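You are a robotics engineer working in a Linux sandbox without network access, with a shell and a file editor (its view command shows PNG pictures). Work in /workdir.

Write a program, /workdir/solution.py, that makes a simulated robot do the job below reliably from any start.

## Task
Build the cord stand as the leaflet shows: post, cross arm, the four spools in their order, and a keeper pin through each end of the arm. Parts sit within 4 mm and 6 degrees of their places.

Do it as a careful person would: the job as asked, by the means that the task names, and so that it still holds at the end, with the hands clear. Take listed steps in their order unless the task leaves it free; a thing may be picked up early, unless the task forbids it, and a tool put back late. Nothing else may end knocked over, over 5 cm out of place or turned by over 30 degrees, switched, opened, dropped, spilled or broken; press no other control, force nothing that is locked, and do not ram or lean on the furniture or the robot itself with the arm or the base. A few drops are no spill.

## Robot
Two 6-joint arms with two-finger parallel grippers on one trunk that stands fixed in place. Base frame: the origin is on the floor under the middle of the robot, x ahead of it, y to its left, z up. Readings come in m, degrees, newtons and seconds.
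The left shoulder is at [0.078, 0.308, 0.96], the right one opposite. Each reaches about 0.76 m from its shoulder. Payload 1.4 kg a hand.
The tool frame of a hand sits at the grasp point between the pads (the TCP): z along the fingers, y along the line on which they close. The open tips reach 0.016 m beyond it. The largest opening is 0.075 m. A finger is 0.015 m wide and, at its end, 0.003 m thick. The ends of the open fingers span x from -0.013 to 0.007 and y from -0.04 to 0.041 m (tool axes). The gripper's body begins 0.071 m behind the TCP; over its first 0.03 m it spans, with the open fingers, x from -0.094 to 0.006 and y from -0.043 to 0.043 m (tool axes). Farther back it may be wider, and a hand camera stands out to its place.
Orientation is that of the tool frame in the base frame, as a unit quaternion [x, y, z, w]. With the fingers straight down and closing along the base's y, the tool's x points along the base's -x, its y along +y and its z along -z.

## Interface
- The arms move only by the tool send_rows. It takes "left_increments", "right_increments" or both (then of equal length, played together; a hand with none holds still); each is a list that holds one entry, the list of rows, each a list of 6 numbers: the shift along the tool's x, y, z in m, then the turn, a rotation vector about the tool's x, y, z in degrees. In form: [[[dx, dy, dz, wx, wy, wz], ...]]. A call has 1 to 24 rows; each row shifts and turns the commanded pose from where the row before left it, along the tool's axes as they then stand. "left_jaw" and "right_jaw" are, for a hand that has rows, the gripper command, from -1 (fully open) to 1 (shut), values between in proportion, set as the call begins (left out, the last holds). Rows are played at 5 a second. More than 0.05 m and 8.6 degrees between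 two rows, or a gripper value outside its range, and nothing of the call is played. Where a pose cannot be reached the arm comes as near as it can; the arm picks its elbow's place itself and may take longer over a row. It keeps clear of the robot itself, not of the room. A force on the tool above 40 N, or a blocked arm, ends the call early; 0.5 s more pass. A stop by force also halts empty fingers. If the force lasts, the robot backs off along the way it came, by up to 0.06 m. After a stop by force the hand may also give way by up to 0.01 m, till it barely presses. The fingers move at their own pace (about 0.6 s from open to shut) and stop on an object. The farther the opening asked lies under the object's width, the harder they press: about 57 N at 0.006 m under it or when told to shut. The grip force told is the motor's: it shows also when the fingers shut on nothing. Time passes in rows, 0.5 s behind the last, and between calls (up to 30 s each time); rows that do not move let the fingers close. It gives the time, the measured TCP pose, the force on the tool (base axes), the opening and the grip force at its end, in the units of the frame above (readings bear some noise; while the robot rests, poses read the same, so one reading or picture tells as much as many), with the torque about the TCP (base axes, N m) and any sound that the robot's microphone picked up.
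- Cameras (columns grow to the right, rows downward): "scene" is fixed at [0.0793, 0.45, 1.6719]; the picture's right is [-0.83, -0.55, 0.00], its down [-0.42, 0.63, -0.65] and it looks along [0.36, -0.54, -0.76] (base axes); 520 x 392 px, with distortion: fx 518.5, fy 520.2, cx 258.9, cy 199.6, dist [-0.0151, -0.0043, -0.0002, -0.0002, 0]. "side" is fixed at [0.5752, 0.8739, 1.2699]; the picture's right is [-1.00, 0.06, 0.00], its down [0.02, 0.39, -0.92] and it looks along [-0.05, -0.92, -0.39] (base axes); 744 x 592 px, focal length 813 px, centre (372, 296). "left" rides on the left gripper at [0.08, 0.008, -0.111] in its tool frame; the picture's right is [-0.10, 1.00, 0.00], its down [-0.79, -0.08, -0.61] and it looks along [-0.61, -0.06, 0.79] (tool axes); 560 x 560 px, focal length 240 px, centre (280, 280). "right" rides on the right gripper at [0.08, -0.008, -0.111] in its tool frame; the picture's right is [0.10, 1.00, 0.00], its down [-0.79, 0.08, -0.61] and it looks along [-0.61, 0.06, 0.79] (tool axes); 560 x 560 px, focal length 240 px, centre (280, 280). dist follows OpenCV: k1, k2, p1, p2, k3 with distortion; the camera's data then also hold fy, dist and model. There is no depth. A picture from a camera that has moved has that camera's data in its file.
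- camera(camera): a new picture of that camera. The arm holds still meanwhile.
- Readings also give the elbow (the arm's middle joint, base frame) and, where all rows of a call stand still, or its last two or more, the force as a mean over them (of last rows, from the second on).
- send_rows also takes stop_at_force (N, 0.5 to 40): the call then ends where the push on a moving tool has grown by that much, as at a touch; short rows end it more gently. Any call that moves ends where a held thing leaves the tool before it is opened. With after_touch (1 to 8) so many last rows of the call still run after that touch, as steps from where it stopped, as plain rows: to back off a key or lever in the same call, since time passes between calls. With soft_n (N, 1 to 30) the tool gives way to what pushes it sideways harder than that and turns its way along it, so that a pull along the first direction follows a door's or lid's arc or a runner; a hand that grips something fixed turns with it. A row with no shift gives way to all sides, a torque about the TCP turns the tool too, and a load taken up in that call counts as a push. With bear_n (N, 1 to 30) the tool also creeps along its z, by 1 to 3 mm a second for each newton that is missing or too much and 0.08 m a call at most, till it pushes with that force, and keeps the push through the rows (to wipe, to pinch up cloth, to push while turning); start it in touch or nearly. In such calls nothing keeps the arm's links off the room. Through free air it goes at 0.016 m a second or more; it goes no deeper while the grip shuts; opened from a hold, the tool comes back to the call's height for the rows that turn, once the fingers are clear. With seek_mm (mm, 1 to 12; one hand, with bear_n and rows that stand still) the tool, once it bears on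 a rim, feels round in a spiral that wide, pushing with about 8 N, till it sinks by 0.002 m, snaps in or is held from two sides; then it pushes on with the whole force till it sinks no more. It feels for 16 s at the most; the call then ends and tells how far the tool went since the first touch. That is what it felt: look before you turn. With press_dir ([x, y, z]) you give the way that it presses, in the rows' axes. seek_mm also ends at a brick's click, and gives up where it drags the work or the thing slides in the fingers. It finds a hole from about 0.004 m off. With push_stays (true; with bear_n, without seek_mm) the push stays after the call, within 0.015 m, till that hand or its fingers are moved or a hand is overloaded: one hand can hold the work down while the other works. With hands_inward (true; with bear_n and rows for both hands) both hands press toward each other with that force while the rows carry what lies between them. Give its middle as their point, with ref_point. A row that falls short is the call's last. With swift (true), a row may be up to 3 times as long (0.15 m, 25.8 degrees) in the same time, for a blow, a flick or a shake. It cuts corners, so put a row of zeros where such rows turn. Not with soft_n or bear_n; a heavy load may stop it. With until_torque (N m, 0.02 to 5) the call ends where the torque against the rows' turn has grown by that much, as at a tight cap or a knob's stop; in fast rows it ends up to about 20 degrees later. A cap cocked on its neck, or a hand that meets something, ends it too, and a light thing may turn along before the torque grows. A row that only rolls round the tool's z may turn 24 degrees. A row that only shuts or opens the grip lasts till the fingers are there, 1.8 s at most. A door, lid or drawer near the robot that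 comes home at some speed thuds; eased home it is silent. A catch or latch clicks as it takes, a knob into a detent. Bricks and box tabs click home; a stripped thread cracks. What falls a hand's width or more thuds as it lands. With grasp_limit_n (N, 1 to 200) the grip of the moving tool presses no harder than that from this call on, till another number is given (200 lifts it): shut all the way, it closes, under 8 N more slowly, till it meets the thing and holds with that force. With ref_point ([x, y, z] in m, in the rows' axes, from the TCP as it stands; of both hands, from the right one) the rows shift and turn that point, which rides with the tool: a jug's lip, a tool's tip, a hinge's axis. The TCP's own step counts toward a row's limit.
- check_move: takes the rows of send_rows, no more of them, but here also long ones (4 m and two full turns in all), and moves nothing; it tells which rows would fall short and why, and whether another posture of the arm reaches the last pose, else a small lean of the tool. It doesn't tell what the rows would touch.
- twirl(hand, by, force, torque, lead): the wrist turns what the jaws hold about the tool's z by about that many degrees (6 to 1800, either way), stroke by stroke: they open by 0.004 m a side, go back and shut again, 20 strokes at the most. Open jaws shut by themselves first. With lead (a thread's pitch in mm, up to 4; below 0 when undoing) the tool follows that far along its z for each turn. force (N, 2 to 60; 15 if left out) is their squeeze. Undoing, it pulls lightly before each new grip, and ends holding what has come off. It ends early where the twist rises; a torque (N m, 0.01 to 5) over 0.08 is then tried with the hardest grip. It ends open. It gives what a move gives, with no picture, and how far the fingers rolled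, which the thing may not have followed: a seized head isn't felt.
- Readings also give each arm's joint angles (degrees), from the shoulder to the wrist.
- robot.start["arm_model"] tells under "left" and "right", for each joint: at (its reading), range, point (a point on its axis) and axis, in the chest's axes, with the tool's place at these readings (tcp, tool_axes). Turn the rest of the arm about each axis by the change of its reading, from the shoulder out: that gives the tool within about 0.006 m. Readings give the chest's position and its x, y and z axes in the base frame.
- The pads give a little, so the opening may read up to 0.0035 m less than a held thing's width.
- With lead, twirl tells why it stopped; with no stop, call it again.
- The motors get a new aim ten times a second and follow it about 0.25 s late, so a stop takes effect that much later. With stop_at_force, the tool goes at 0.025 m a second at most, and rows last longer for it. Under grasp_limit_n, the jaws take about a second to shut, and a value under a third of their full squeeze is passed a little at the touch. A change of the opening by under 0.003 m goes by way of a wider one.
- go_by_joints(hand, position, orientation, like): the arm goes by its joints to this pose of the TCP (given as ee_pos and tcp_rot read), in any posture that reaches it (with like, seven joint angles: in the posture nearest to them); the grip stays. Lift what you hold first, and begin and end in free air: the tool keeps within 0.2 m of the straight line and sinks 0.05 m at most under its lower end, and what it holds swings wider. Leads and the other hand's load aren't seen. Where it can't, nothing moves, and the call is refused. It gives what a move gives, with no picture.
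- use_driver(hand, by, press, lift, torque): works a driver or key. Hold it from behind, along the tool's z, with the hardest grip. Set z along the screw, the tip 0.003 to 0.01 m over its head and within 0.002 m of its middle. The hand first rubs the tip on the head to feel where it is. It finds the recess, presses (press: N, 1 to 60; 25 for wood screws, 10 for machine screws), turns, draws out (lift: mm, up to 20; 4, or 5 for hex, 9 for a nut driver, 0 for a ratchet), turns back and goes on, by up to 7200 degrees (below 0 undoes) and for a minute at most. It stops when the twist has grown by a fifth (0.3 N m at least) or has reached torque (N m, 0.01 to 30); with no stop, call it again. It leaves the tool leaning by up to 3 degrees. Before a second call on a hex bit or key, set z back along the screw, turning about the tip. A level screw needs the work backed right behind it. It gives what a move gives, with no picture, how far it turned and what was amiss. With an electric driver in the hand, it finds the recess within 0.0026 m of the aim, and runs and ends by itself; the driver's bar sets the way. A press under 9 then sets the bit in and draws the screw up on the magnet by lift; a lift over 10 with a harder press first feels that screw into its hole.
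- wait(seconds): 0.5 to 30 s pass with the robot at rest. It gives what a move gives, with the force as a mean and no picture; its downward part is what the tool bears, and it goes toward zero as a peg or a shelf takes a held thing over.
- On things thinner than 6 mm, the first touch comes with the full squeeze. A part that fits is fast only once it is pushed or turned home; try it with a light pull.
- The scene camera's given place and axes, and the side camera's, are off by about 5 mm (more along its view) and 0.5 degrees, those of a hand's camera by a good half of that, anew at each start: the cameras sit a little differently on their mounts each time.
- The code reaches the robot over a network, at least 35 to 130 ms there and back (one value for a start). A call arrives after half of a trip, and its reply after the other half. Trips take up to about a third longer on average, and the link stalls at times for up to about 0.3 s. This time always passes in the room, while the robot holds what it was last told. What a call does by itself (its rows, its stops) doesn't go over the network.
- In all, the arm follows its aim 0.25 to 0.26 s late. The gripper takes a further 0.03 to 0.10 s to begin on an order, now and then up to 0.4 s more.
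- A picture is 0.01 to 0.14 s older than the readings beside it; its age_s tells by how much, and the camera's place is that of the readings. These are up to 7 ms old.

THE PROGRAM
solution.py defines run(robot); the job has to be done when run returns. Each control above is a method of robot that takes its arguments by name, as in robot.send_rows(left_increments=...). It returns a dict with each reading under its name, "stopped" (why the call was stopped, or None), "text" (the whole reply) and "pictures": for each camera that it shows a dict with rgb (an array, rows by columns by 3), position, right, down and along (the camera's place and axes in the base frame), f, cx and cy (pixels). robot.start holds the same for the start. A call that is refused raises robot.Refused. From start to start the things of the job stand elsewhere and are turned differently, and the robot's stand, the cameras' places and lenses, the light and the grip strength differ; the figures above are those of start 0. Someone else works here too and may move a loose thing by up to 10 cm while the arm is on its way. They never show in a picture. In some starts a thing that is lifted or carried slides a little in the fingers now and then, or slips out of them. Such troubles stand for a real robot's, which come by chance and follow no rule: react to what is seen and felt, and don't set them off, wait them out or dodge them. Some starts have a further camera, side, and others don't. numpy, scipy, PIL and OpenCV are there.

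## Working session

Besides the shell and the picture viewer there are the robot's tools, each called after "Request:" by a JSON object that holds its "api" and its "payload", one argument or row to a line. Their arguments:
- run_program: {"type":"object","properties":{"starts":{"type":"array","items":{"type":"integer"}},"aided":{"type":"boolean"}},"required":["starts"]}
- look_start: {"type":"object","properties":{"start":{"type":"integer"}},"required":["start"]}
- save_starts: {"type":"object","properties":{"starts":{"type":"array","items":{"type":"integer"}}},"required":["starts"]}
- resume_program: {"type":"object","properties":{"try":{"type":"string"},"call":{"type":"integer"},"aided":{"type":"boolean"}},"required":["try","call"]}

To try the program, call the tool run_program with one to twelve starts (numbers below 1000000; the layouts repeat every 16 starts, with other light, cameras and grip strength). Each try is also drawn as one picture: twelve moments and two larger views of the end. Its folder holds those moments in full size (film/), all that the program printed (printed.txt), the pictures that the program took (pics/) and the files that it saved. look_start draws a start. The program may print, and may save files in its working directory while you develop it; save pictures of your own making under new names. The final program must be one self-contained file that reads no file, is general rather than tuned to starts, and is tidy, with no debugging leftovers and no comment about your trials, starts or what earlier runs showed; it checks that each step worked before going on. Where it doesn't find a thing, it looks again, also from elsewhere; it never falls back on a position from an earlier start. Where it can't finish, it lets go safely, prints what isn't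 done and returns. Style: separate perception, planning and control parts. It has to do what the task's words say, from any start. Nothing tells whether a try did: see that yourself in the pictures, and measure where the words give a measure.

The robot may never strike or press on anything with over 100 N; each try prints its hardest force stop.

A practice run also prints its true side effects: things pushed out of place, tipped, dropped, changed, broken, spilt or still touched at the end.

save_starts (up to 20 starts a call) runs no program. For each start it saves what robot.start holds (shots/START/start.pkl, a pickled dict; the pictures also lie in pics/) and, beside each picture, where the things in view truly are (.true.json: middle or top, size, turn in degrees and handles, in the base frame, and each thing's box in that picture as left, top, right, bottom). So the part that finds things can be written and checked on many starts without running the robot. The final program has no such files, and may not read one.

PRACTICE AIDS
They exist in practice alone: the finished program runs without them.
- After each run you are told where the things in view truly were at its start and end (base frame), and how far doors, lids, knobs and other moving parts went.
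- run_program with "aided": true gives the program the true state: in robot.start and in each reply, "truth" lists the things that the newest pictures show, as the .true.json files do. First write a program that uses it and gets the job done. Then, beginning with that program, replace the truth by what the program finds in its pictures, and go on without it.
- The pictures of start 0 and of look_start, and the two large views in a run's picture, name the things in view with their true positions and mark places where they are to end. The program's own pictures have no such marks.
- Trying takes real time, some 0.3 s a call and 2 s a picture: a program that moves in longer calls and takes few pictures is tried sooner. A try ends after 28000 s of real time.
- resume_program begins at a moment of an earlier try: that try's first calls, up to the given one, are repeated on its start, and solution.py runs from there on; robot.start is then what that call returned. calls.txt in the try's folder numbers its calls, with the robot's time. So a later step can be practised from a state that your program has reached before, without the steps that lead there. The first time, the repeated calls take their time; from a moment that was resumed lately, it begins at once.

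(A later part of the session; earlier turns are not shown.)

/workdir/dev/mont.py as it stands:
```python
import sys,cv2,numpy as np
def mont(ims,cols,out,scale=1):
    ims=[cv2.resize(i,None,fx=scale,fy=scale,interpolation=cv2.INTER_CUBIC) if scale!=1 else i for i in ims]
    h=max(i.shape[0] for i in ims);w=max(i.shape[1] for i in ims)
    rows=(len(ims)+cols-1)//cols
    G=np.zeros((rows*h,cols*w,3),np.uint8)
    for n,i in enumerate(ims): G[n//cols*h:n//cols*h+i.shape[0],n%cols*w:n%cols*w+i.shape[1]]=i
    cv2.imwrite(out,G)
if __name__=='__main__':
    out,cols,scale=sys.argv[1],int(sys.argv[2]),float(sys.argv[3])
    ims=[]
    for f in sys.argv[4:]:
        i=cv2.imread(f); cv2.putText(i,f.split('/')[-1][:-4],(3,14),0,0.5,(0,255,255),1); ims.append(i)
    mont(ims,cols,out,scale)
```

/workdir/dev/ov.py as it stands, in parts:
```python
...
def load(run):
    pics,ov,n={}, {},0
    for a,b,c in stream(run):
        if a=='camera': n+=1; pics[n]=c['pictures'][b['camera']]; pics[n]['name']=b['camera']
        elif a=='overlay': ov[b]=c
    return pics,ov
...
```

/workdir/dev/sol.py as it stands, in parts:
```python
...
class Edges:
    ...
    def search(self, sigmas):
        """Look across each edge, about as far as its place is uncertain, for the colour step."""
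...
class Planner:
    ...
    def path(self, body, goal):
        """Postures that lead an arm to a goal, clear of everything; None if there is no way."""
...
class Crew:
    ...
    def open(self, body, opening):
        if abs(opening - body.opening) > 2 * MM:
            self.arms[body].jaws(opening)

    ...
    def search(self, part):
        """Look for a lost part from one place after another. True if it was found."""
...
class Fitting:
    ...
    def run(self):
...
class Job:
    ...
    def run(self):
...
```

View /workdir/v/ov_a.png

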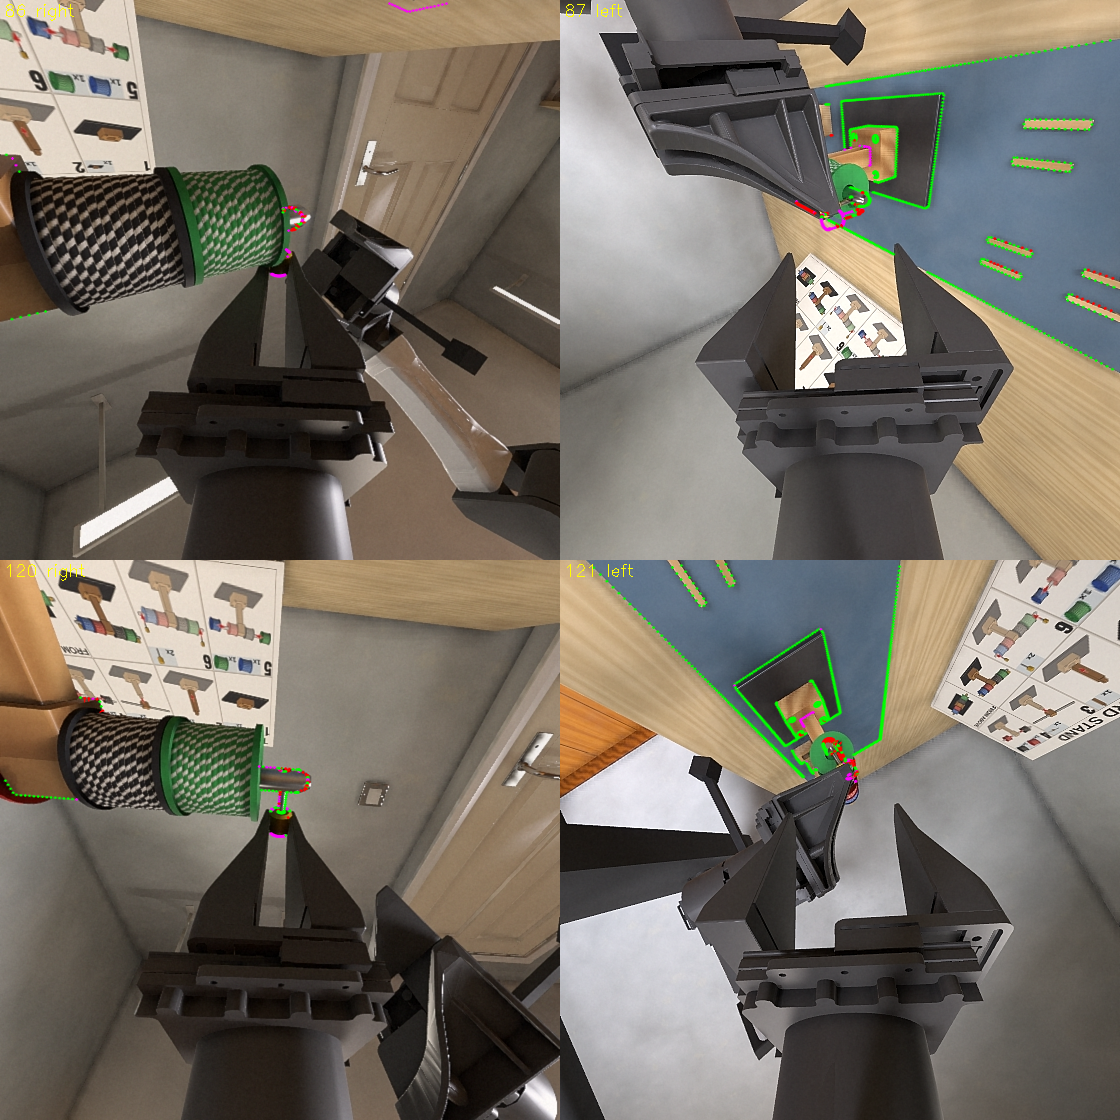

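```bash
cd /workdir; cat > dev/fits.py <<'E'
"""fits.py RUN... : per fitting: looks without the board, attempts to enter, worst share"""
import sys,glob,re
for r in sys.argv[1:]:
  for d in sorted(glob.glob(f'/workdir/runs/{r}*')):
    out=[];cur=None
    for l in open(d+'/notes.txt'):
        m=re.search(r"deliver (.*) \('(\w+)', True",l)
        if m: cur=dict(n=m[1].split()[0][:4]+m[2][0].upper(),blind=0,ent=0,insp=0,sh=[]); out.append(cur)
        elif 'deliver' in l or 'fetch' in l or 'audit' in l: cur=None
        elif cur:
            m=re.search(r"look \w+ True [\d.]+ (\d+)",l)
            if m and int(m[1])<200: cur['blind']+=1
            if 'entered' in l: cur['ent']+=1
            m=re.search(r"miss .*\] (True|False) ([\d.]+|None)",l)
            if m: cur['insp']+=1; cur['sh'].append(float(m[2]) if m[2]!='None' else 1)
    print(d[-11:],' '.join(f"{c['n']}:{c['insp']}/{c['ent']}"+(f"b{c['blind']}" if c['blind'] else '')+(f"({min(c['sh']):.2f})" if c['sh'] and min(c['sh'])<.65 else '') for c in out))
E
python dev/fits.py 012 013 014 015 019; cat src/e_world.py
```

```text
012_start48 postR:4/1 crosR:6/1 redR:4/1 blacL:4/1 blueL:6/1 greeR:0/0
012_start52 postR:4/1 crosR:4/1 redL:4/1 blacL:4/1(0.57)
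012_start58 postL:7/1 crosR:4/1 redL:10/3 blacL:4/1(0.58) blueR:4/1 greeL:4/1
012_start62 
013_start48 greeR:6/1 keepR:3/1 keepL:3/1b3
014_start55 postR:4/1 crosR:6/1 redL:14/3 blacL:4/1(0.60) blueL:5/1 greeL:4/1 keepR:3/1 keepR:5/1b6(0.55)
014_start60 postL:4/1 crosL:4/1 redL:7/1 blacL:4/1(0.60) blueL:4/1 greeL:4/1 keepL:5/1(0.58) keepR:5/1
014_start61 postR:4/1 crosR:4/1 redL:5/1 blacL:4/1 blueL:0/0 blueL:4/1 greeL:4/1 keepR:3/1 keepL:6/2
014_start68 postR:4/1 crosR:4/1 redL:5/1 blacL:4/1(0.64) blueR:4/1 greeL:4/1 keepL:5/1 keepR:4/1
014_start74 postL:5/1 crosR:5/1 redL:4/1 blacL:4/1 blueR:4/1 greeL:4/1 keepL:4/1(0.57) keepL:4/1
014_start78 postR:4/1 crosL:4/1 redL:4/1 blacL:4/1 blueL:4/1 greeL:4/1 keepR:3/1 keepL:3/1
015_start49 postR:4/1 crosR:5/1 redL:4/1 blacL:4/1(0.60) blueL:5/1 greeL:4/1 keepR:3/1 keepR:3/1
015_start51 postR:4/1 crosR:5/1 redL:4/1 blacL:5/1(0.59) blueL:5/1 greeL:4/1 keepR:5/1 keepR:3/1(0.52)
015_start53 postR:4/1 crosR:4/1 redR:4/1 blacL:6/1(0.53) blueR:4/1 greeR:4/1(0.61) keepR:4/1 keepR:11/3(0.40)
015_start54 postR:4/1 crosR:4/1
015_start56 postR:4/1 crosR:4/1 redL:8/2 blacL:4/1 blueL:4/1 greeL:4/1 keepL:5/1(0.61) keepL:3/1
015_start57 postL:4/1 crosR:6/1 redL:4/1 blacL:5/1 blueL:4/1 greeL:4/1 keepL:6/2(0.64) keepR:5/1
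015_start59 postR:4/1 crosR:6/1 redR:4/1 blacL:4/1(0.61) blueL:4/1(0.55) greeL:4/1 keepR:4/1(0.60) keepL:3/1
015_start63 postR:5/1 crosR:6/1 redL:12/2 blacL:4/1(0.53) blueL:5/1 greeL:4/1 keepR:4/1 keepL:3/1
015_start64 postR:6/1 crosR:4/1 redR:4/1 blacL:4/1 blueL:5/1 greeR:0/0
015_start66 postR:5/1 crosL:5/1(0.54) redL:4/1(0.62) blacL:4/1(0.56) blueL:4/1 greeL:5/1 keepR:4/1(0.57) keepL:9/3(0.60)
019_start64 greeL:4/1 keepR:3/1 keepR:22/6b22(0.34) keepR:18/5b19(0.42)


# ----------------------------------------------------------------------------
# What is known: the robot's own body, and the things on the table
# ----------------------------------------------------------------------------

class Calibration:
    """A Kalman filter for the difference between an arm's motors and its true joints and tool."""

    BASE, TIP, OFFSET, SAG, PLAY, LOCAL = (slice(k, k + 6) for k in range(0, 36, 6))
    LOCAL_SIGMA = np.array([0.06, 0.06, 0.08, 0.14, 0.12, 0.12]) * DEG

    def __init__(self, chain):
        self.chain = chain
        self.x = np.zeros(36)
        self.x[self.PLAY] = -0.12 * DEG
        self.P = block_diag(spread(12, 12, 12, 0.4, 0.5, 0.5), spread(0.7, 0.7, 0.7, 0.3, 0.3, 0.3),
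                            np.diag((np.array([1.0, 1.0, 1.0, 3.0, 3.0, 2.5]) * DEG) ** 2),
                            np.diag((np.array([0.01, 0.1, 0.15, 0.7, 0.8, 0.5]) * DEG) ** 2),
                            np.eye(6) * (0.1 * DEG) ** 2, np.diag(self.LOCAL_SIGMA ** 2))

    def bend(self, torque, slack):
        """True joint angles less motor angles."""
        x = self.x
        return x[self.OFFSET] + x[self.SAG] * torque + x[self.PLAY] * slack + x[self.LOCAL]

    def base(self):
        return nudge(pose(p=self.chain.base), self.x[self.BASE]) @ pose(p=-self.chain.base)

    def frames(self, q):
        """True poses of the links and the tool at true joint angles."""
        base = self.base()
        *links, tool = (base @ T for T in self.chain.frames(q))
        return [*links, nudge(tool, self.x[self.TIP])]

    def fk(self, q):
        return self.frames(q)[3]

    def ik(self, T):
        return self.chain.ik(inv(self.base()) @ T @ inv(nudge(np.eye(4), self.x[self.TIP])))

    def margin(self, q):
        return np.minimum(self.chain.margin(q), self.chain.margin(q - self.x[self.OFFSET]))

    def sensitivity(self, q, torque, slack):
        """The tool's motion, in its own axes, per unit of each unknown."""
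        tool = self.chain.fk(q)
        joints = block_diag(tool[:3, :3].T, tool[:3, :3].T) @ self.chain.jacobian(q)
        return np.hstack([adjoint(inv(tool) @ pose(p=self.chain.base)), np.eye(6),
                          joints, joints * torque, joints * slack, joints])

    def travel(self, angle):
        """What was learned only for the last posture fades as the joints move away from it."""
        keep = np.ones(36)
        keep[self.LOCAL] = np.exp(-angle / (25 * DEG))
        self.x *= keep
        self.P *= np.outer(keep, keep)
        self.P[self.LOCAL, self.LOCAL] += np.diag((1 - keep[self.LOCAL] ** 2) * self.LOCAL_SIGMA ** 2)

    def absorb(self, H, before, after, change):
        """Take in a fit that moved the tool by change and shrank its covariance from before to after."""
        gain = self.P @ H.T @ np.linalg.inv(before)
        self.x += gain @ change
        self.P -= gain @ (before - after) @ gain.T


class Body:
    """One arm as it truly stands: joints, tool, fingers, camera and what it holds."""

    READING_NOISE = spread(0.15, 0.15, 0.15, 0.04, 0.04, 0.04)
    GEAR_PLAY = 0.15 * DEG

    def __init__(self, start, side):
        self.side = side
        self.chain = Chain(start, side)
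        self.model = Calibration(self.chain)
        self.mount, self.mount_cov = MOUNTS[side], spread(2, 2, 3.5, 0.25, 0.25, 0.25)
        self.mount_pictures, self.held = 0, None
        self.motors, self.slack = None, np.zeros(6)
        self.read(start)

    def read(self, reply):
        """Take in a reading; the TCP's place refines the rounded joint angles."""
        motors = np.array(reply[self.side + "_joint angles"])[REAL_JOINTS] * DEG
        J = self.chain.jacobian(motors)[:3]
        miss = np.array(reply[self.side + "_ee_pos"]) - self.chain.fk(motors)[:3, 3]
        motors += J.T @ np.linalg.solve(J @ J.T + 0.12 ** 2 * np.eye(3), miss)
        if self.motors is not None:
            change = motors - self.motors
            self.slack = np.clip(self.slack + change * (np.abs(change) > 0.11 * DEG) / self.GEAR_PLAY, -1, 1)
            self.model.travel(np.maximum(np.abs(change) - 0.11 * DEG, 0).sum())
        self.motors, self.opening = motors, reply[self.side + "_grip_width"]
        self.force = np.array(reply[self.side + "_wrist_force"])
        self.place()

    def load_torque(self, q):
        """Torque of the held part's weight about each joint."""
        if self.held is None:
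            return np.zeros(6)
        return -9.81 * self.held.kind.mass * self.chain.jacobian(q, apply(self.held.T, self.held.shape.centre))[2]

    def torque(self, q):
        return self.chain.weight_torque(q) + self.load_torque(q)

    def place(self):
        """Make new nodes for the present posture; earlier views keep the old ones."""
        torque = self.torque(self.motors)
        self.q = self.motors + self.model.bend(torque, self.slack)
        self.H = self.model.sensitivity(self.q, torque, self.slack)
        *links, tool = self.model.frames(self.q)
        self.tool = Node(tool, cov=self.H @ self.model.P @ self.H.T + self.READING_NOISE)
        self.eye = Node(self.mount, self.tool, cov=self.mount_cov)
        self.fingers = [Node(shift(y=k * self.opening / 2), self.tool, FINGER_SHAPES[k]) for k in (1, -1)]
        self.links = [Node(T, None, shape) for T, shape in zip(links, LINKS)]
        self.palm, self.camera = Node(np.eye(4), self.tool, PALM), Node(np.eye(4), self.tool, CAMERA)
        if self.held is not None:
            self.held.parent = self.tool

    def pieces(self):
        return self.fingers + self.links + [self.palm, self.camera]

    def berth(self, q):
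        """The room that the other arm must leave to this one in a posture."""
        return [Node(T, None, shape) for T, shape in zip(self.model.frames(q), BERTHS)]


class Rest:
    """A way in which a part can lie, and the patch by which it then shows from above."""

    def __init__(self, R, anchor, sway, height, length, width, stuffs):
        self.T = pose(R) @ pose(p=-np.array(anchor) * MM)
        self.sway = np.array(sway) * DEG
        self.height, self.length, self.width, self.stuffs = height * MM, length * MM, width * MM, stuffs


class Kind:
    """A sort of part: its shape, mass, the turns that leave it the same, and the ways it lies.

    The first few of these ways are steady enough to leave the part in on purpose.
    """

    def __init__(self, name, shape, mass, twins, rests, steady=2):
        self.name, self.shape, self.mass, self.twins = name, shape, mass, twins
        self.rests, self.steady = rests, steady
        self.round = len(twins) > 4


class Part(Node):
    """A part of the kit. It is lost (place unknown), loose, held or built into the seat it was brought to."""

    def __init__(self, name, kind):
        super().__init__(np.eye(4), None, kind.shape, None)
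        self.name, self.kind, self.state = name, kind, "lost"
        self.seat = None

    def centre(self):
        return apply(self.world(), self.shape.centre)


ON_SIDE = spin(1, np.pi / 2)
AROUND = turn(2, np.arange(0, 360, 10))


def post_kind():
    return Kind("post", post_shape(), 0.04, turn(2, [0, 90, 180, 270]),
                [Rest(ON_SIDE, (0, 0, 62), (4, 4), 14, 100, 16, [WOOD]),
                 Rest(np.eye(3), (0, 0, 62), (0.3, 0.3), 62, 16, 16, [WOOD])])


def arm_kind():
    rests = [Rest(spin(0, roll * DEG), (0, 0, ROD_HEIGHT), (4, 12), height, 236, 8, [STEEL, WOOD])
             for roll, height in ((0, 26), (90, 17), (180, 11))]
    return Kind("arm", arm_shape(), 0.12, turn(2, [0, 180]), rests)


def spool_kind(colour):
    stuffs = [colour, colour + CORD]
    return Kind("spool", spool_shape(colour), 0.04, np.vstack([AROUND, AROUND @ turn(0, 180)]),
                [Rest(ON_SIDE, ORIGIN, (9, 0.1), 24, 34, 34, stuffs),
                 Rest(np.eye(3), ORIGIN, (5, 5), 20, 34, 34, stuffs)])


def pin_kind():
    return Kind("pin", pin_shape(), 0.005, AROUND,
                [Rest(ON_SIDE, ORIGIN, (5, 0.1), 6.4, 9, 9, [YELLOW]),
                 Rest(np.eye(3), ORIGIN, (1, 1), PIN_TIP, 9, 9, [YELLOW]),
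                 Rest(spin(0, np.pi), ORIGIN, (1, 1), HEAD_HALF, 9, 9, [YELLOW])], steady=1)


class World:
    """The things on the table. The board's pose, once found, anchors the world frame."""

    CELL = 2 * MM
    AREA = np.array([[-0.28, -0.64], [0.36, 0.64]])

    def __init__(self):
        self.board = Node(np.eye(4), None, board_shape())
        self.table = Node(np.eye(4), self.board, table_shape())
        self.wall = Node(np.eye(4), self.board, wall_shape())
        self.foot = Node(pose(p=np.array(FOOT_ON_BOARD) * MM), self.board, foot_shape(),
                         spread(2, 2, 0.05, 0.02, 0.02, 1))
        self.post, self.arm = Part("post", post_kind()), Part("cross arm", arm_kind())
        self.spools = [Part(name + " spool", spool_kind(colour)) for name, colour
                       in (("red", RED), ("black", BLACK), ("blue", BLUE), ("green", GREEN))]
        pin = pin_kind()
        self.pins = [Part("keeper pin", pin), Part("keeper pin", pin)]
        self.parts = [self.post, self.arm, *self.spools, *self.pins]
        self.leaflet = None
        self.cells = np.dstack(np.meshgrid(*[np.arange(a, b, self.CELL) for a, b in self.AREA.T], indexing="ij"))
        self.chart()

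    def chart(self):
        """Map the height and material of whatever a part can lie on, in the board's frame."""
        far, T = 50.0, self.board.world()
        rays = unit(at_height(self.cells.reshape(-1, 2), -far)) @ T[:3, :3].T
        depth, stuff, _ = cast(self.furniture(), apply(T, far * EZ), rays)
        self.heights = (far + depth * (rays @ T[:3, 2])).reshape(self.cells.shape[:2])
        self.stuffs = stuff.reshape(self.cells.shape[:2])

    def ground(self, points):
        """Height of the surface under world points."""
        T = self.board.T
        index = np.round((((points - T[:3, 3]) @ T[:3, :2]) - self.AREA[0]) / self.CELL).astype(int)
        index = np.clip(index, 0, np.array(self.heights.shape) - 1)
        return T[2, 3] + self.heights[index[..., 0], index[..., 1]]

    def set_down(self, T, shape):
        """The poses T, raised or lowered until the shape just touches the surface."""
        points = apply(T, shape.probes)
        return moved(T, (self.ground(points) - points[..., 2]).max(-1)[..., None] * EZ)

    def furniture(self):
        return [self.table, self.board, self.foot]

    def with_state(self, *states):
        return [part for part in self.parts if part.state in states]

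    def things(self, *but):
        """Everything whose place is known."""
        return [thing for thing in self.furniture() + self.with_state("loose", "held", "built") if thing not in but]

    def sockets(self, part):
        """Poses in which the board holds such a part upright."""
        places = {"post": [HOLDER_ON_BOARD], "pin": [(-75.1, y, PIN_TIP + 1) for y in (-225.2, -280.2)]}
        return [self.board.T @ pose(p=np.array(p) * MM) for p in places.get(part.kind.name, ())]
```

```bash
cd /workdir; for s in 53 66; do echo == $s; tac runs/015_start$s/notes.txt | awk '/deliver keeper/{print; exit} {print}' | tac | grep -v audit | cut -c1-150 | head -48; done; cat dev/snap.py
```

```text
== 53
[335  650s p105] deliver keeper pin ('right', True, np.float64(0.7))
[337  659s p105]    watch cost 2.91
[339  668s p105] watcher True True
[341  668s p107]       measure cross arm built 0.88 268 [-1.5 -0.1 -0.3  0.2  0.1  0.1]
[341  668s p107]       measure keeper pin held 0.48 168 [0. 0. 0. 0. 0. 0.]
[341  668s p107]    miss [ 3.1  0.1 47.2] [-0.3 -0.2  0.6] True 0.48 base [-0.9  0.7  0.3 -0.3  0.2 -0.1]
[347  679s p107]       reach 6 calls, miss [-0.   1.2 -2.3] [-0.  -0.   0.1]
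[349  679s p109]       measure keeper pin held 0.4 169 [0. 0. 0. 0. 0. 0.]
[349  679s p109]    miss [ 0.2 -0.6 24.4] [ 0.2 -0.1 -0.1] True 0.4 base [-0.5  0.7  0.4 -0.2  0.2 -0. ]
[355  689s p109]       reach 6 calls, miss [-0.4 -1.7 -2.1] [-0.2  0.1  0.1]
[357  689s p111]       measure keeper pin held 0.55 169 [ 1.7  0.8 -2.6  1.6  5.   0. ]
[357  689s p111]    miss [-0.1 -0.1 21.3] [-0.9  4.9  1. ] True 0.55 base [-0.4  0.7  0.5 -0.2  0.2 -0.1]
[358  693s p111] entered [ 0.6 15.5] [-0.9 -1.7  0. ]
[360  693s p113]       measure keeper pin held 0.46 188 [0. 0. 0. 0. 0. 0.]
[360  693s p113]    miss [ 0.6 -0.7 15.8] [-0.2  0.   0.3] True 0.46 base [-0.4  0.4  0.5 -0.1  0.1  0.1]
[363  696s p115]       measure keeper pin held 0.47 210 [0. 0. 0. 0. 0. 0.]
[363  696s p115]    miss [ 1.4 -1.4 29.9] [-0.5  0.   0.7] True 0.47 base [-0.2  0.5  0.4 -0.1  0.2  0. ]
[369  706s p115]       reach 6 calls, miss [-0.4  0.   0.4] [ 0.1  0.1 -0. ]
[371  706s p117]       measure keeper pin held 0.51 211 [-0.2 -0.1  0.1  0.   0.2 -0. ]
[371  706s p117]    miss [ 0.2  0.3 26.9] [-0.1  0.1 -0. ] True 0.51 base [-0.   0.4  0.7 -0.2  0.2  0.1]
[372  709s p117] entered [ 2.3 15.2] [-0.4  0.2  0. ]
[374  709s p119]       measure cross arm built 0.87 259 [ 2.9 -0.4  0.9 -1.   4.  -1.1]
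[374  709s p119]       measure keeper pin held 0.5 205 [ 0.  -0.   0.1 -0.1 -0.2  0. ]
[374  709s p119]    miss [-1.6  1.2 22.2] [-3.   2.6  2. ] True 0.5 base [ 1.5 -0.3  1.6 -1.2  4.1 -1.1]
[377  712s p121]       measure cross arm built 0.81 244 [-3.3 -0.  -1.4  1.1 -3.5  0.8]
[377  712s p121]       measure keeper pin held 0.54 202 [ 0.  -0.   0.   0.1 -0.1 -0. ]
[377  712s p121]    miss [ 1.1  0.9 22.2] [-0.9 -0.2  0.5] True 0.54 base [-0.7  0.1  0.4 -0.1  0.7 -0.3]
[381  716s p123]       measure cross arm built 0.69 257 [-0.5  0.3  0.2 -0.1  0.2 -0.3]
[381  716s p123]       measure keeper pin held 0.57 212 [-0.2 -0.   0.  -0.   0.2  0. ]
[381  716s p123]    miss [ 1.2  0.1 26.9] [-0.3  0.4 -0. ] True 0.57 base [-1.2  0.4  0.7 -0.2  0.9 -0.6]
[384  718s p125]       measure keeper pin held 0.56 212 [ 0.1 -0.   0.  -0.  -0.1  0. ]
[384  718s p125]    miss [-0.3 -0.7 26.7] [ 0.3 -0.6 -0.4] True 0.56 base [-0.7  0.6  0.8 -0.2  0.2 -0.6]
[385  722s p125] entered [ 1.1 14.6] [ 0.4  0.7 -0.5]
[387  722s p127]       measure keeper pin held 0.64 178 [-0.1 -0.  -0.1  0.  -0.   0. ]
[387  722s p127]    miss [ 0.3 -0.7 14.3] [ 0.1 -0.4  0. ] True 0.64 base [-0.7  0.6  0.8 -0.1  0.1 -0.5]
[388  724s p127] slid [ 1.7 14. ] [-0.1 -1.6  0.2]
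[392  728s p129]    in seat 0.63 4 [-0.3  0.8 -0.5 -1.1 -0.3  0. ]
[394  735s p129] RESULT left keeper pin [-0.3  0.8 -0.5 -1.1 -0.3  0. ]
[403  760s p131]       measure keeper pin built 0.93 158 [ 1.  -0.4  1.3 -8.6 -1.2  0. ]
[403  760s p131] askew [-0.5  0.   0.1  0.1 -0.   0. ]
[404  765s p131] END cpu 105.99
== 66
[310  607s p101] deliver keeper pin ('left', True, np.float64(0.0))
[311  611s p101]    watch cost 2.47
[313  619s p101] watcher True True
[315  619s p103]       measure keeper pin held 0.6 174 [ 0.6 -0.  -0.3 -0.  -0.4 -0. ]
[315  619s p103]    miss [ 1.2 -0.3 46. ] [ 0.6 -0.4  0.6] True 0.6 base [-0.3 -0.3  0.2 -0.   0.1  0.5]
[321  630s p103]       reach 6 calls, miss [-0.8 -0.1  1.5] [0.  0.1 0. ]
[323  630s p105]       measure keeper pin held 0.65 203 [-0.7  0.2 -0.4  2.  -0.2 -0. ]
[323  630s p105]    miss [ 0.9  0.2 27.8] [-1.3 -0.4  1.5] True 0.65 base [-0.4 -0.3  0.2 -0.   0.1  0.4]
[324  633s p105] entered [ 0.6 16.5] [-0.7  1.6  0.9]
[326  633s p107]       measure cross arm built 0.87 212 [ 0.7 -0.4 -0.1 -0.5  3.1 -0.3]
[326  633s p107]    miss [-1.   1.4 22.8] [-0.2  2.3 -0.3] True 0.75 base [-0.7 -1.   0.1 -0.6  3.1  0.1]
[329  636s p109]       measure cross arm built 0.88 233 [-0.9  0.4  0.   0.6 -3.3  0.1]
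[329  636s p109]       measure keeper pin held 0.67 143 [ 0.  -0.  -0.   0.1 -0.2 -0. ]
[329  636s p109]    miss [ 0.6  1.3 23. ] [-0.7 -1.3  0.5] True 0.67 base [-0.4 -0.4  0.2  0.  -0.2  0.1]
[335  646s p109]       reach 6 calls, miss [ 0.  -0.3  0.1] [ 0.   0.1 -0.1]
[337  646s p111]       measure keeper pin held 0.71 164 [ 0.1 -0.  -0.   0.  -0.  -0. ]
[337  646s p111]    miss [-0.4  0.2 26.8] [-0.   0.   0.1] True 0.71 base [-0.4 -0.4  0.2 -0.  -0.   0.1]
[338  648s p111] entered [ 0.5 15.5] [0.6 1.3 1.8]
[340  648s p113]       measure cross arm built 0.94 198 [ 1.6 -0.4  0.1 -0.1  3.7 -0.7]
[340  648s p113]    miss [-1.3  1.6 22.6] [-0.9  3.5 -0.6] True 0.74 base [-0.1 -0.8  0.3 -0.2  3.6 -0.5]
[343  651s p115]       measure cross arm built 0.86 235 [-1.6  0.6 -0.3  0.2 -3.7 -0.1]
[343  651s p115]    miss [ 0.7 -0.5 25.2] [-1.4 -0.6  0.1] True 0.78 base [-0.4 -0.2  0.1  0.  -0.1 -0.6]
[347  658s p115]       reach 4 calls, miss [ 0.3 -0.  -0.6] [-0.1 -0.   0.1]
[349  658s p117]    miss [-0.5  0.  25.8] [0.5 0.  0.1] True 0.72 base [-0.6 -0.4  0.2  0.1  0.  -0.4]
[350  660s p117] entered [ 1.3 11.1] [ 1.  -0.2  0.4]
[352  660s p119]       measure keeper pin held 0.72 92 [-0.  -0.   0.   0.  -0.1  0. ]
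[352  660s p119]    miss [ 0.3 -0.8 10.9] [ 0.7 -0.   0.1] True 0.72 base [-0.2 -0.2  0.2  0.   0.1  0.5]
[353  662s p119] slid [ 1.6 13.7] [-0.5  0.7 -0.7]
[357  667s p121]       measure cross arm built 0.71 222 [-0.2  0.1 -0.1 -0.   0.1 -0.2]
[357  667s p121]    in seat 0.76 4 [ 0.7 -0.4  0.7  2.9 -0.3  0. ]
[359  674s p121] RESULT left keeper pin [ 0.7 -0.4  0.7  2.9 -0.3  0. ]
[361  679s p122] look left True 0.89 1793 [ 0.5 -0.7  0.3  0.1  0.1  0. ]
[365  691s p123] askew [-0.5  0.2  0.   0.2  0.1  0. ]
[367  698s p123] END cpu 96.03
import sys; sys.path.insert(0,'/workdir/dev')
from sol import *
import ov
from mont import mont
np.set_printoptions(precision=2,suppress=True,linewidth=200)
SHAPES=[FINGER_SHAPES[1],FINGER_SHAPES[-1],*LINKS,PALM,CAMERA]
class Log:
    def __init__(s,run):
        s.pics,s.snaps,n={}, [],0
        for a,b,c in ov.stream(run):
            if a=='camera': n+=1; s.pics[n]=dict(c['pictures'][b['camera']],name=b['camera'],truth=c.get('truth'))
            elif a=='snap': c['n']=b; s.snaps.append(c)
        s.W=World()
    def load(s,d):
        W=s.W; W.board.T=d['board']; W.foot.T,W.foot.cov=d['foot'][1:]
        for p,(state,Tw,T,cov) in zip(W.parts,d['parts']):
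            p.state,p.T,p.cov=state,T,cov; p.parent=None if np.allclose(Tw,T) else Node(Tw@inv(T))
        V=[]
        for n,eye,t0,robot in d['views']:
            pic=dict(s.pics[n],rgb=cv2.imdecode(s.pics[n]['rgb'],1)); v=View(pic,Node(eye),[Node(T,None,SHAPES[k]) for T,k in robot]); v.tones+=t0-v.tones[0,0]; v.number=n; V.append(v)
        return W,V,W.parts[d['part']]
    def get(s,n,name,k=0): return s.load([d for d in s.snaps if d['n']==n and name in s.W.parts[d['part']].name][k])
def picture(view,sets,at,r,size=560,label=''):
    c=view.project(at)[0]; sc=size/(2*r)
    M=np.array([[sc,0,size/2-c[0]*sc],[0,sc,size/2-c[1]*sc]]); im=cv2.warpAffine(np.uint8(np.clip(view.rgb,0,255))[...,::-1].copy(),M,(size,size),flags=cv2.INTER_CUBIC)
    f=lambda p: np.int32((np.clip(p,-999,2000)*sc+M[:,2])*16)
    for e in sets:
        if e.view is view:
            for a,b,t,x in zip(view.project(apply(e.thing.world(),e.points))[0],e.found,e.trust,e.residuals()):
                col=(0,255,0) if t>.2 and abs(x)<1 else (0,0,255) if t>.2 else (255,0,255)
                if t>.2 and abs(x)>=1: cv2.line(im,f(a),f(b),col,1,cv2.LINE_AA,4)
                cv2.circle(im,f(a),14,col,-1,cv2.LINE_AA,4)
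    cv2.putText(im,f'{view.number} {label}',(4,16),0,.55,(0,255,255),1); return im
def edges(view,things,scene):
    S=[Edges(view,t,scene) for t in things]
    for e in S: e.search(np.ones(len(e.points)))
    return S
def pair(L,n,name,k=-1):
    """both views with the holder's tool as a shared node"""
    W,V,p=L.get(n,name,k); own=V[0]; tool=Node(own.robot[-1].T,cov=spread(2,2,2,.5,.5,.5))
    own.eye.hang_on(tool); F=own.robot[-3:-1]
    for f in F+[own.robot[-1]]: f.hang_on(tool)
    if p.state=='held': p.hang_on(tool)
    if len(V)>1: V[1].robot[:2]=F; V[1].eye.cov=spread(2,2,2,.5,.5,.5)
    return W,V,p,tool,F
```

```bash
cd /workdir; python - <<'E'
import sys; sys.path.insert(0,'/workdir/dev')
from ov import *
import subprocess
def cen(run,ns,r=45):
    pics,ov=load(run); a=[]
    for n in ns:
        P=ov[n][-1][0]; c=P.mean(0); a.append(f"{n},{int(c[0])},{int(c[1])},{r}")
    return a
a=cen('015_start53',(108,109,112,113)); subprocess.run(['python','dev/ov.py','015_start53']+a); subprocess.run('cp v/ov.png v/ov_a.png',shell=True)
subprocess.run(['python','dev/ov.py','015_start53','-p']+a); subprocess.run('cp v/ov.png v/ov_b.png',shell=True)
E
sed -n 160,288p src/b_shapes.py
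```

```text
PLATE_TOP, FOOT_TOP = 8, 36
POST_HALF, POST_SHOULDER, POST_TOP = 11, 104, 124
HUB_HALF, HUB_TOP, ROD_HEIGHT, ROD_RADIUS, ROD_END, PIN_HOLE = 17, 38, 27.5, 6, 124, 111
SPOOL_HALF, FLANGE_RADIUS, CORD_RADIUS = 20, 24, 22
HEAD_HALF, HEAD_RADIUS, SHAFT_RADIUS, PIN_TIP = 7.5, 6.4, 1.85, 30.5


def table_shape():
    shape = Shape(10)
    shape.prism(np.array([150, 0, 0]), 500, 900, -40, -BOARD_THICK, TABLE, edges=False)
    return shape.done()


def wall_shape():
    """The wall at the table's right end."""
    shape = Shape(10)
    shape.prism((-BOARD_TO_WALL - 200) * EY, 1000, 200, -700, 1000, ANY, edges=False)
    return shape.done()


def board_shape():
    """The work board with its cradle strips, its pin block and the post's holder."""
    shape = Shape(4)
    shape.prism(ORIGIN, *BOARD_HALF, -BOARD_THICK, 0, BOARD, rims=(1,), sharp_top=True)
    for x, y, side in itertools.product((-60.1, 50.2), (190.3, 275.3), (-14.55, 14.55)):
        shape.prism(np.array([x + side, y, 0]), 2.85, 21.9, 0, 3, WOOD)
    shape.prism(np.array([-75.1, -252.7, 0]), 13, 44.5, 0, 24, WOOD)
    for y in (-225.2, -280.2):
        shape.flat_mark([-75.1, y, 24], 2.9, 2.9, EZ, HOLE)
    shape.prism(np.array(HOLDER_ON_BOARD), 22, 22, 0, 16, WOOD, r=3)
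    return shape.done()


def foot_shape():
    shape = Shape(3)
    shape.prism(ORIGIN, 59.7, 84.6, 0, PLATE_TOP - 0.4, PLATE, dark_side=True)
    shape.prism(ORIGIN, 30, 30, PLATE_TOP - 0.4, FOOT_TOP + 0.3, WOOD, r=3.7)
    shape.flat_mark([0, 0, FOOT_TOP + 0.3], 11.15, 0, EZ, HOLE)
    for x, y in itertools.product((-21.05, 21.05), repeat=2):
        shape.flat_mark([x, y, FOOT_TOP], 3.9, 3.9, EZ, STEEL)
    return shape.done(10)


def post_shape():
    """The frame lies in the middle of the lower end."""
    shape = Shape(2)
    shape.prism(ORIGIN, POST_HALF, POST_HALF, 0, POST_SHOULDER + 0.3, WOOD, r=1.2)
    shape.prism(ORIGIN, 7, 7, POST_SHOULDER + 0.3, POST_TOP - 3, WOOD)
    shape.prism(ORIGIN, 7, 7, POST_TOP - 3, POST_TOP, WOOD, taper=0.76)
    return shape.done(7)


def arm_shape():
    """The frame lies in the mouth of the hub's socket, with x along the rod."""
    shape = Shape(2)
    shape.prism(ORIGIN, HUB_HALF - 0.2, HUB_HALF - 0.3, 0, HUB_TOP + 0.5, WOOD)
    shape.flat_mark(ORIGIN, 7.3, 0, -EZ, HOLE)
    centre = ROD_HEIGHT * EZ
    around = np.arange(16) * np.pi / 8
    x, y = 2.25 * np.cos(around), 2.25 * np.sin(around)
    z = np.sqrt(ROD_RADIUS ** 2 - y * y)
    for end, axes in ((1, ALONG_X), (-1, AGAINST_X)):
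        shape.cylinder(centre, ROD_RADIUS, 0, ROD_END - 4.8, STEEL, axes=axes)
        shape.cylinder(centre, ROD_RADIUS, ROD_END - 4.8, ROD_END, STEEL, axes=axes, taper=0.59)
        for up in (1, -1):
            shape.mark(np.c_[x + end * PIN_HOLE, y, up * z] + centre, unit(np.c_[0 * x, y, up * z]), HOLE)
    return shape.done(7)


def spool_shape(colour):
    """The frame lies in the middle, with z along the bore."""
    shape = Shape(2.5)
    shape.cylinder(ORIGIN, CORD_RADIUS, 3 - SPOOL_HALF, SPOOL_HALF - 3, colour + CORD)
    for end, axes in ((1, np.eye(3)), (-1, AGAINST_Z)):
        shape.cylinder(ORIGIN, FLANGE_RADIUS, SPOOL_HALF - 3, SPOOL_HALF, colour, axes=axes)
        shape.flat_mark([0, 0, end * SPOOL_HALF], 7.1, 7.1, end * EZ, HOLE)
    return shape.done(8)


def pin_shape():
    """The frame lies in the middle of the head, and the shaft runs along -z."""
    shape = Shape(1.5)
    shape.cylinder(ORIGIN, HEAD_RADIUS, 1 - HEAD_HALF, HEAD_HALF - 1, YELLOW)
    for axes in (np.eye(3), AGAINST_Z):
        shape.cylinder(ORIGIN, HEAD_RADIUS, HEAD_HALF - 1, HEAD_HALF, YELLOW, axes=axes, taper=0.84)
    shape.cylinder(ORIGIN, SHAFT_RADIUS, HEAD_HALF, PIN_TIP - 3.8, STEEL, axes=AGAINST_Z)
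    shape.cylinder(ORIGIN, SHAFT_RADIUS, PIN_TIP - 3.8, PIN_TIP, STEEL, axes=AGAINST_Z, taper=0.42)
    return shape.done(3.5)


# Cross-sections of a finger in the tool frame: z, back x, front x, thickness.
FINGER = ((-70, -62, 16.7, 15.7), (-53.5, -49.9, 9.5, 20.7), (-13.1, -26.3, 7.1, 6.7), (14.6, -6.3, 6.0, 2.6))


def finger_shape(side, sections=FINGER):
    """The frame is the tool's, shifted along y into the pad's face."""
    shape = Shape(2)
    rings = [np.array([(front, thick * (side > 0), z), (back, thick * (side > 0), z),
                       (back, -thick * (side < 0), z), (front, -thick * (side < 0), z)])
             for z, back, front, thick in sections]
    for k in range(len(rings) - 1):
        shape.loft(rings[k], rings[k + 1], HAND, rims=(1,) * (k == len(rings) - 2))
    return shape.done(7)


def block_shape(*boxes, berth=0, more=()):
    """A piece of the robot: boxes (x from, to, half y, z from, to), grown by a berth, and more solids."""
    shape = Shape(10)
    shape.solids += more
    for x0, x1, hy, z0, z1 in boxes:
        shape.prism((x0 + x1) / 2 * EX, (x1 - x0) / 2 + berth, hy + berth, z0 - berth, z1 + berth, HAND, edges=False)
    return shape.done(None if berth else 22)


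PALM_BOXES = ((-94, 16, 48, -101, -67), (-78, -10, 34, -200, -101))
MOUNTS = {"left": pose(rot(np.array([-28.42, -31.32, 91.75]) * DEG), (0.080, 0.008, -0.1117)),
          "right": pose(rot(np.array([-30.6, -27.7, 81.1]) * DEG), (0.080, -0.008, -0.1117))}
CAMERA_STALK = (-10, 76, 8, -135, -112)
CAMERA_CASE = np.array(list(itertools.product((-10, 10), (-10, 10), (-21, 0)))) * MM
LINK_BOXES = ([(-40, 40, 45, -40, 300)],
              [(-90, 38, 40, -35, 70), (-78, 14, 38, 70, 165), (-48, 32, 42, 165, 284)],
              [(-30, 33, 40, -30, 35), (-88, 33, 36, 35, 108)])
FINGER_SHAPES = {side: finger_shape(side) for side in (1, -1)}
PALM = block_shape(*PALM_BOXES)
CAMERA = block_shape(CAMERA_STALK, more=[Solid(np.vstack([apply(T, CAMERA_CASE) for T in MOUNTS.values()]), HAND)])
LINKS = [block_shape(*boxes) for boxes in LINK_BOXES]
# The room that one arm leaves around the links and the hand of the other.
BERTHS = [block_shape(*boxes, berth=28) for boxes in LINK_BOXES]
BERTHS.append(block_shape(*PALM_BOXES, CAMERA_STALK, (66, 98, 20, -132, -100), (-35, 0, 30, -67, -5), berth=22))
```

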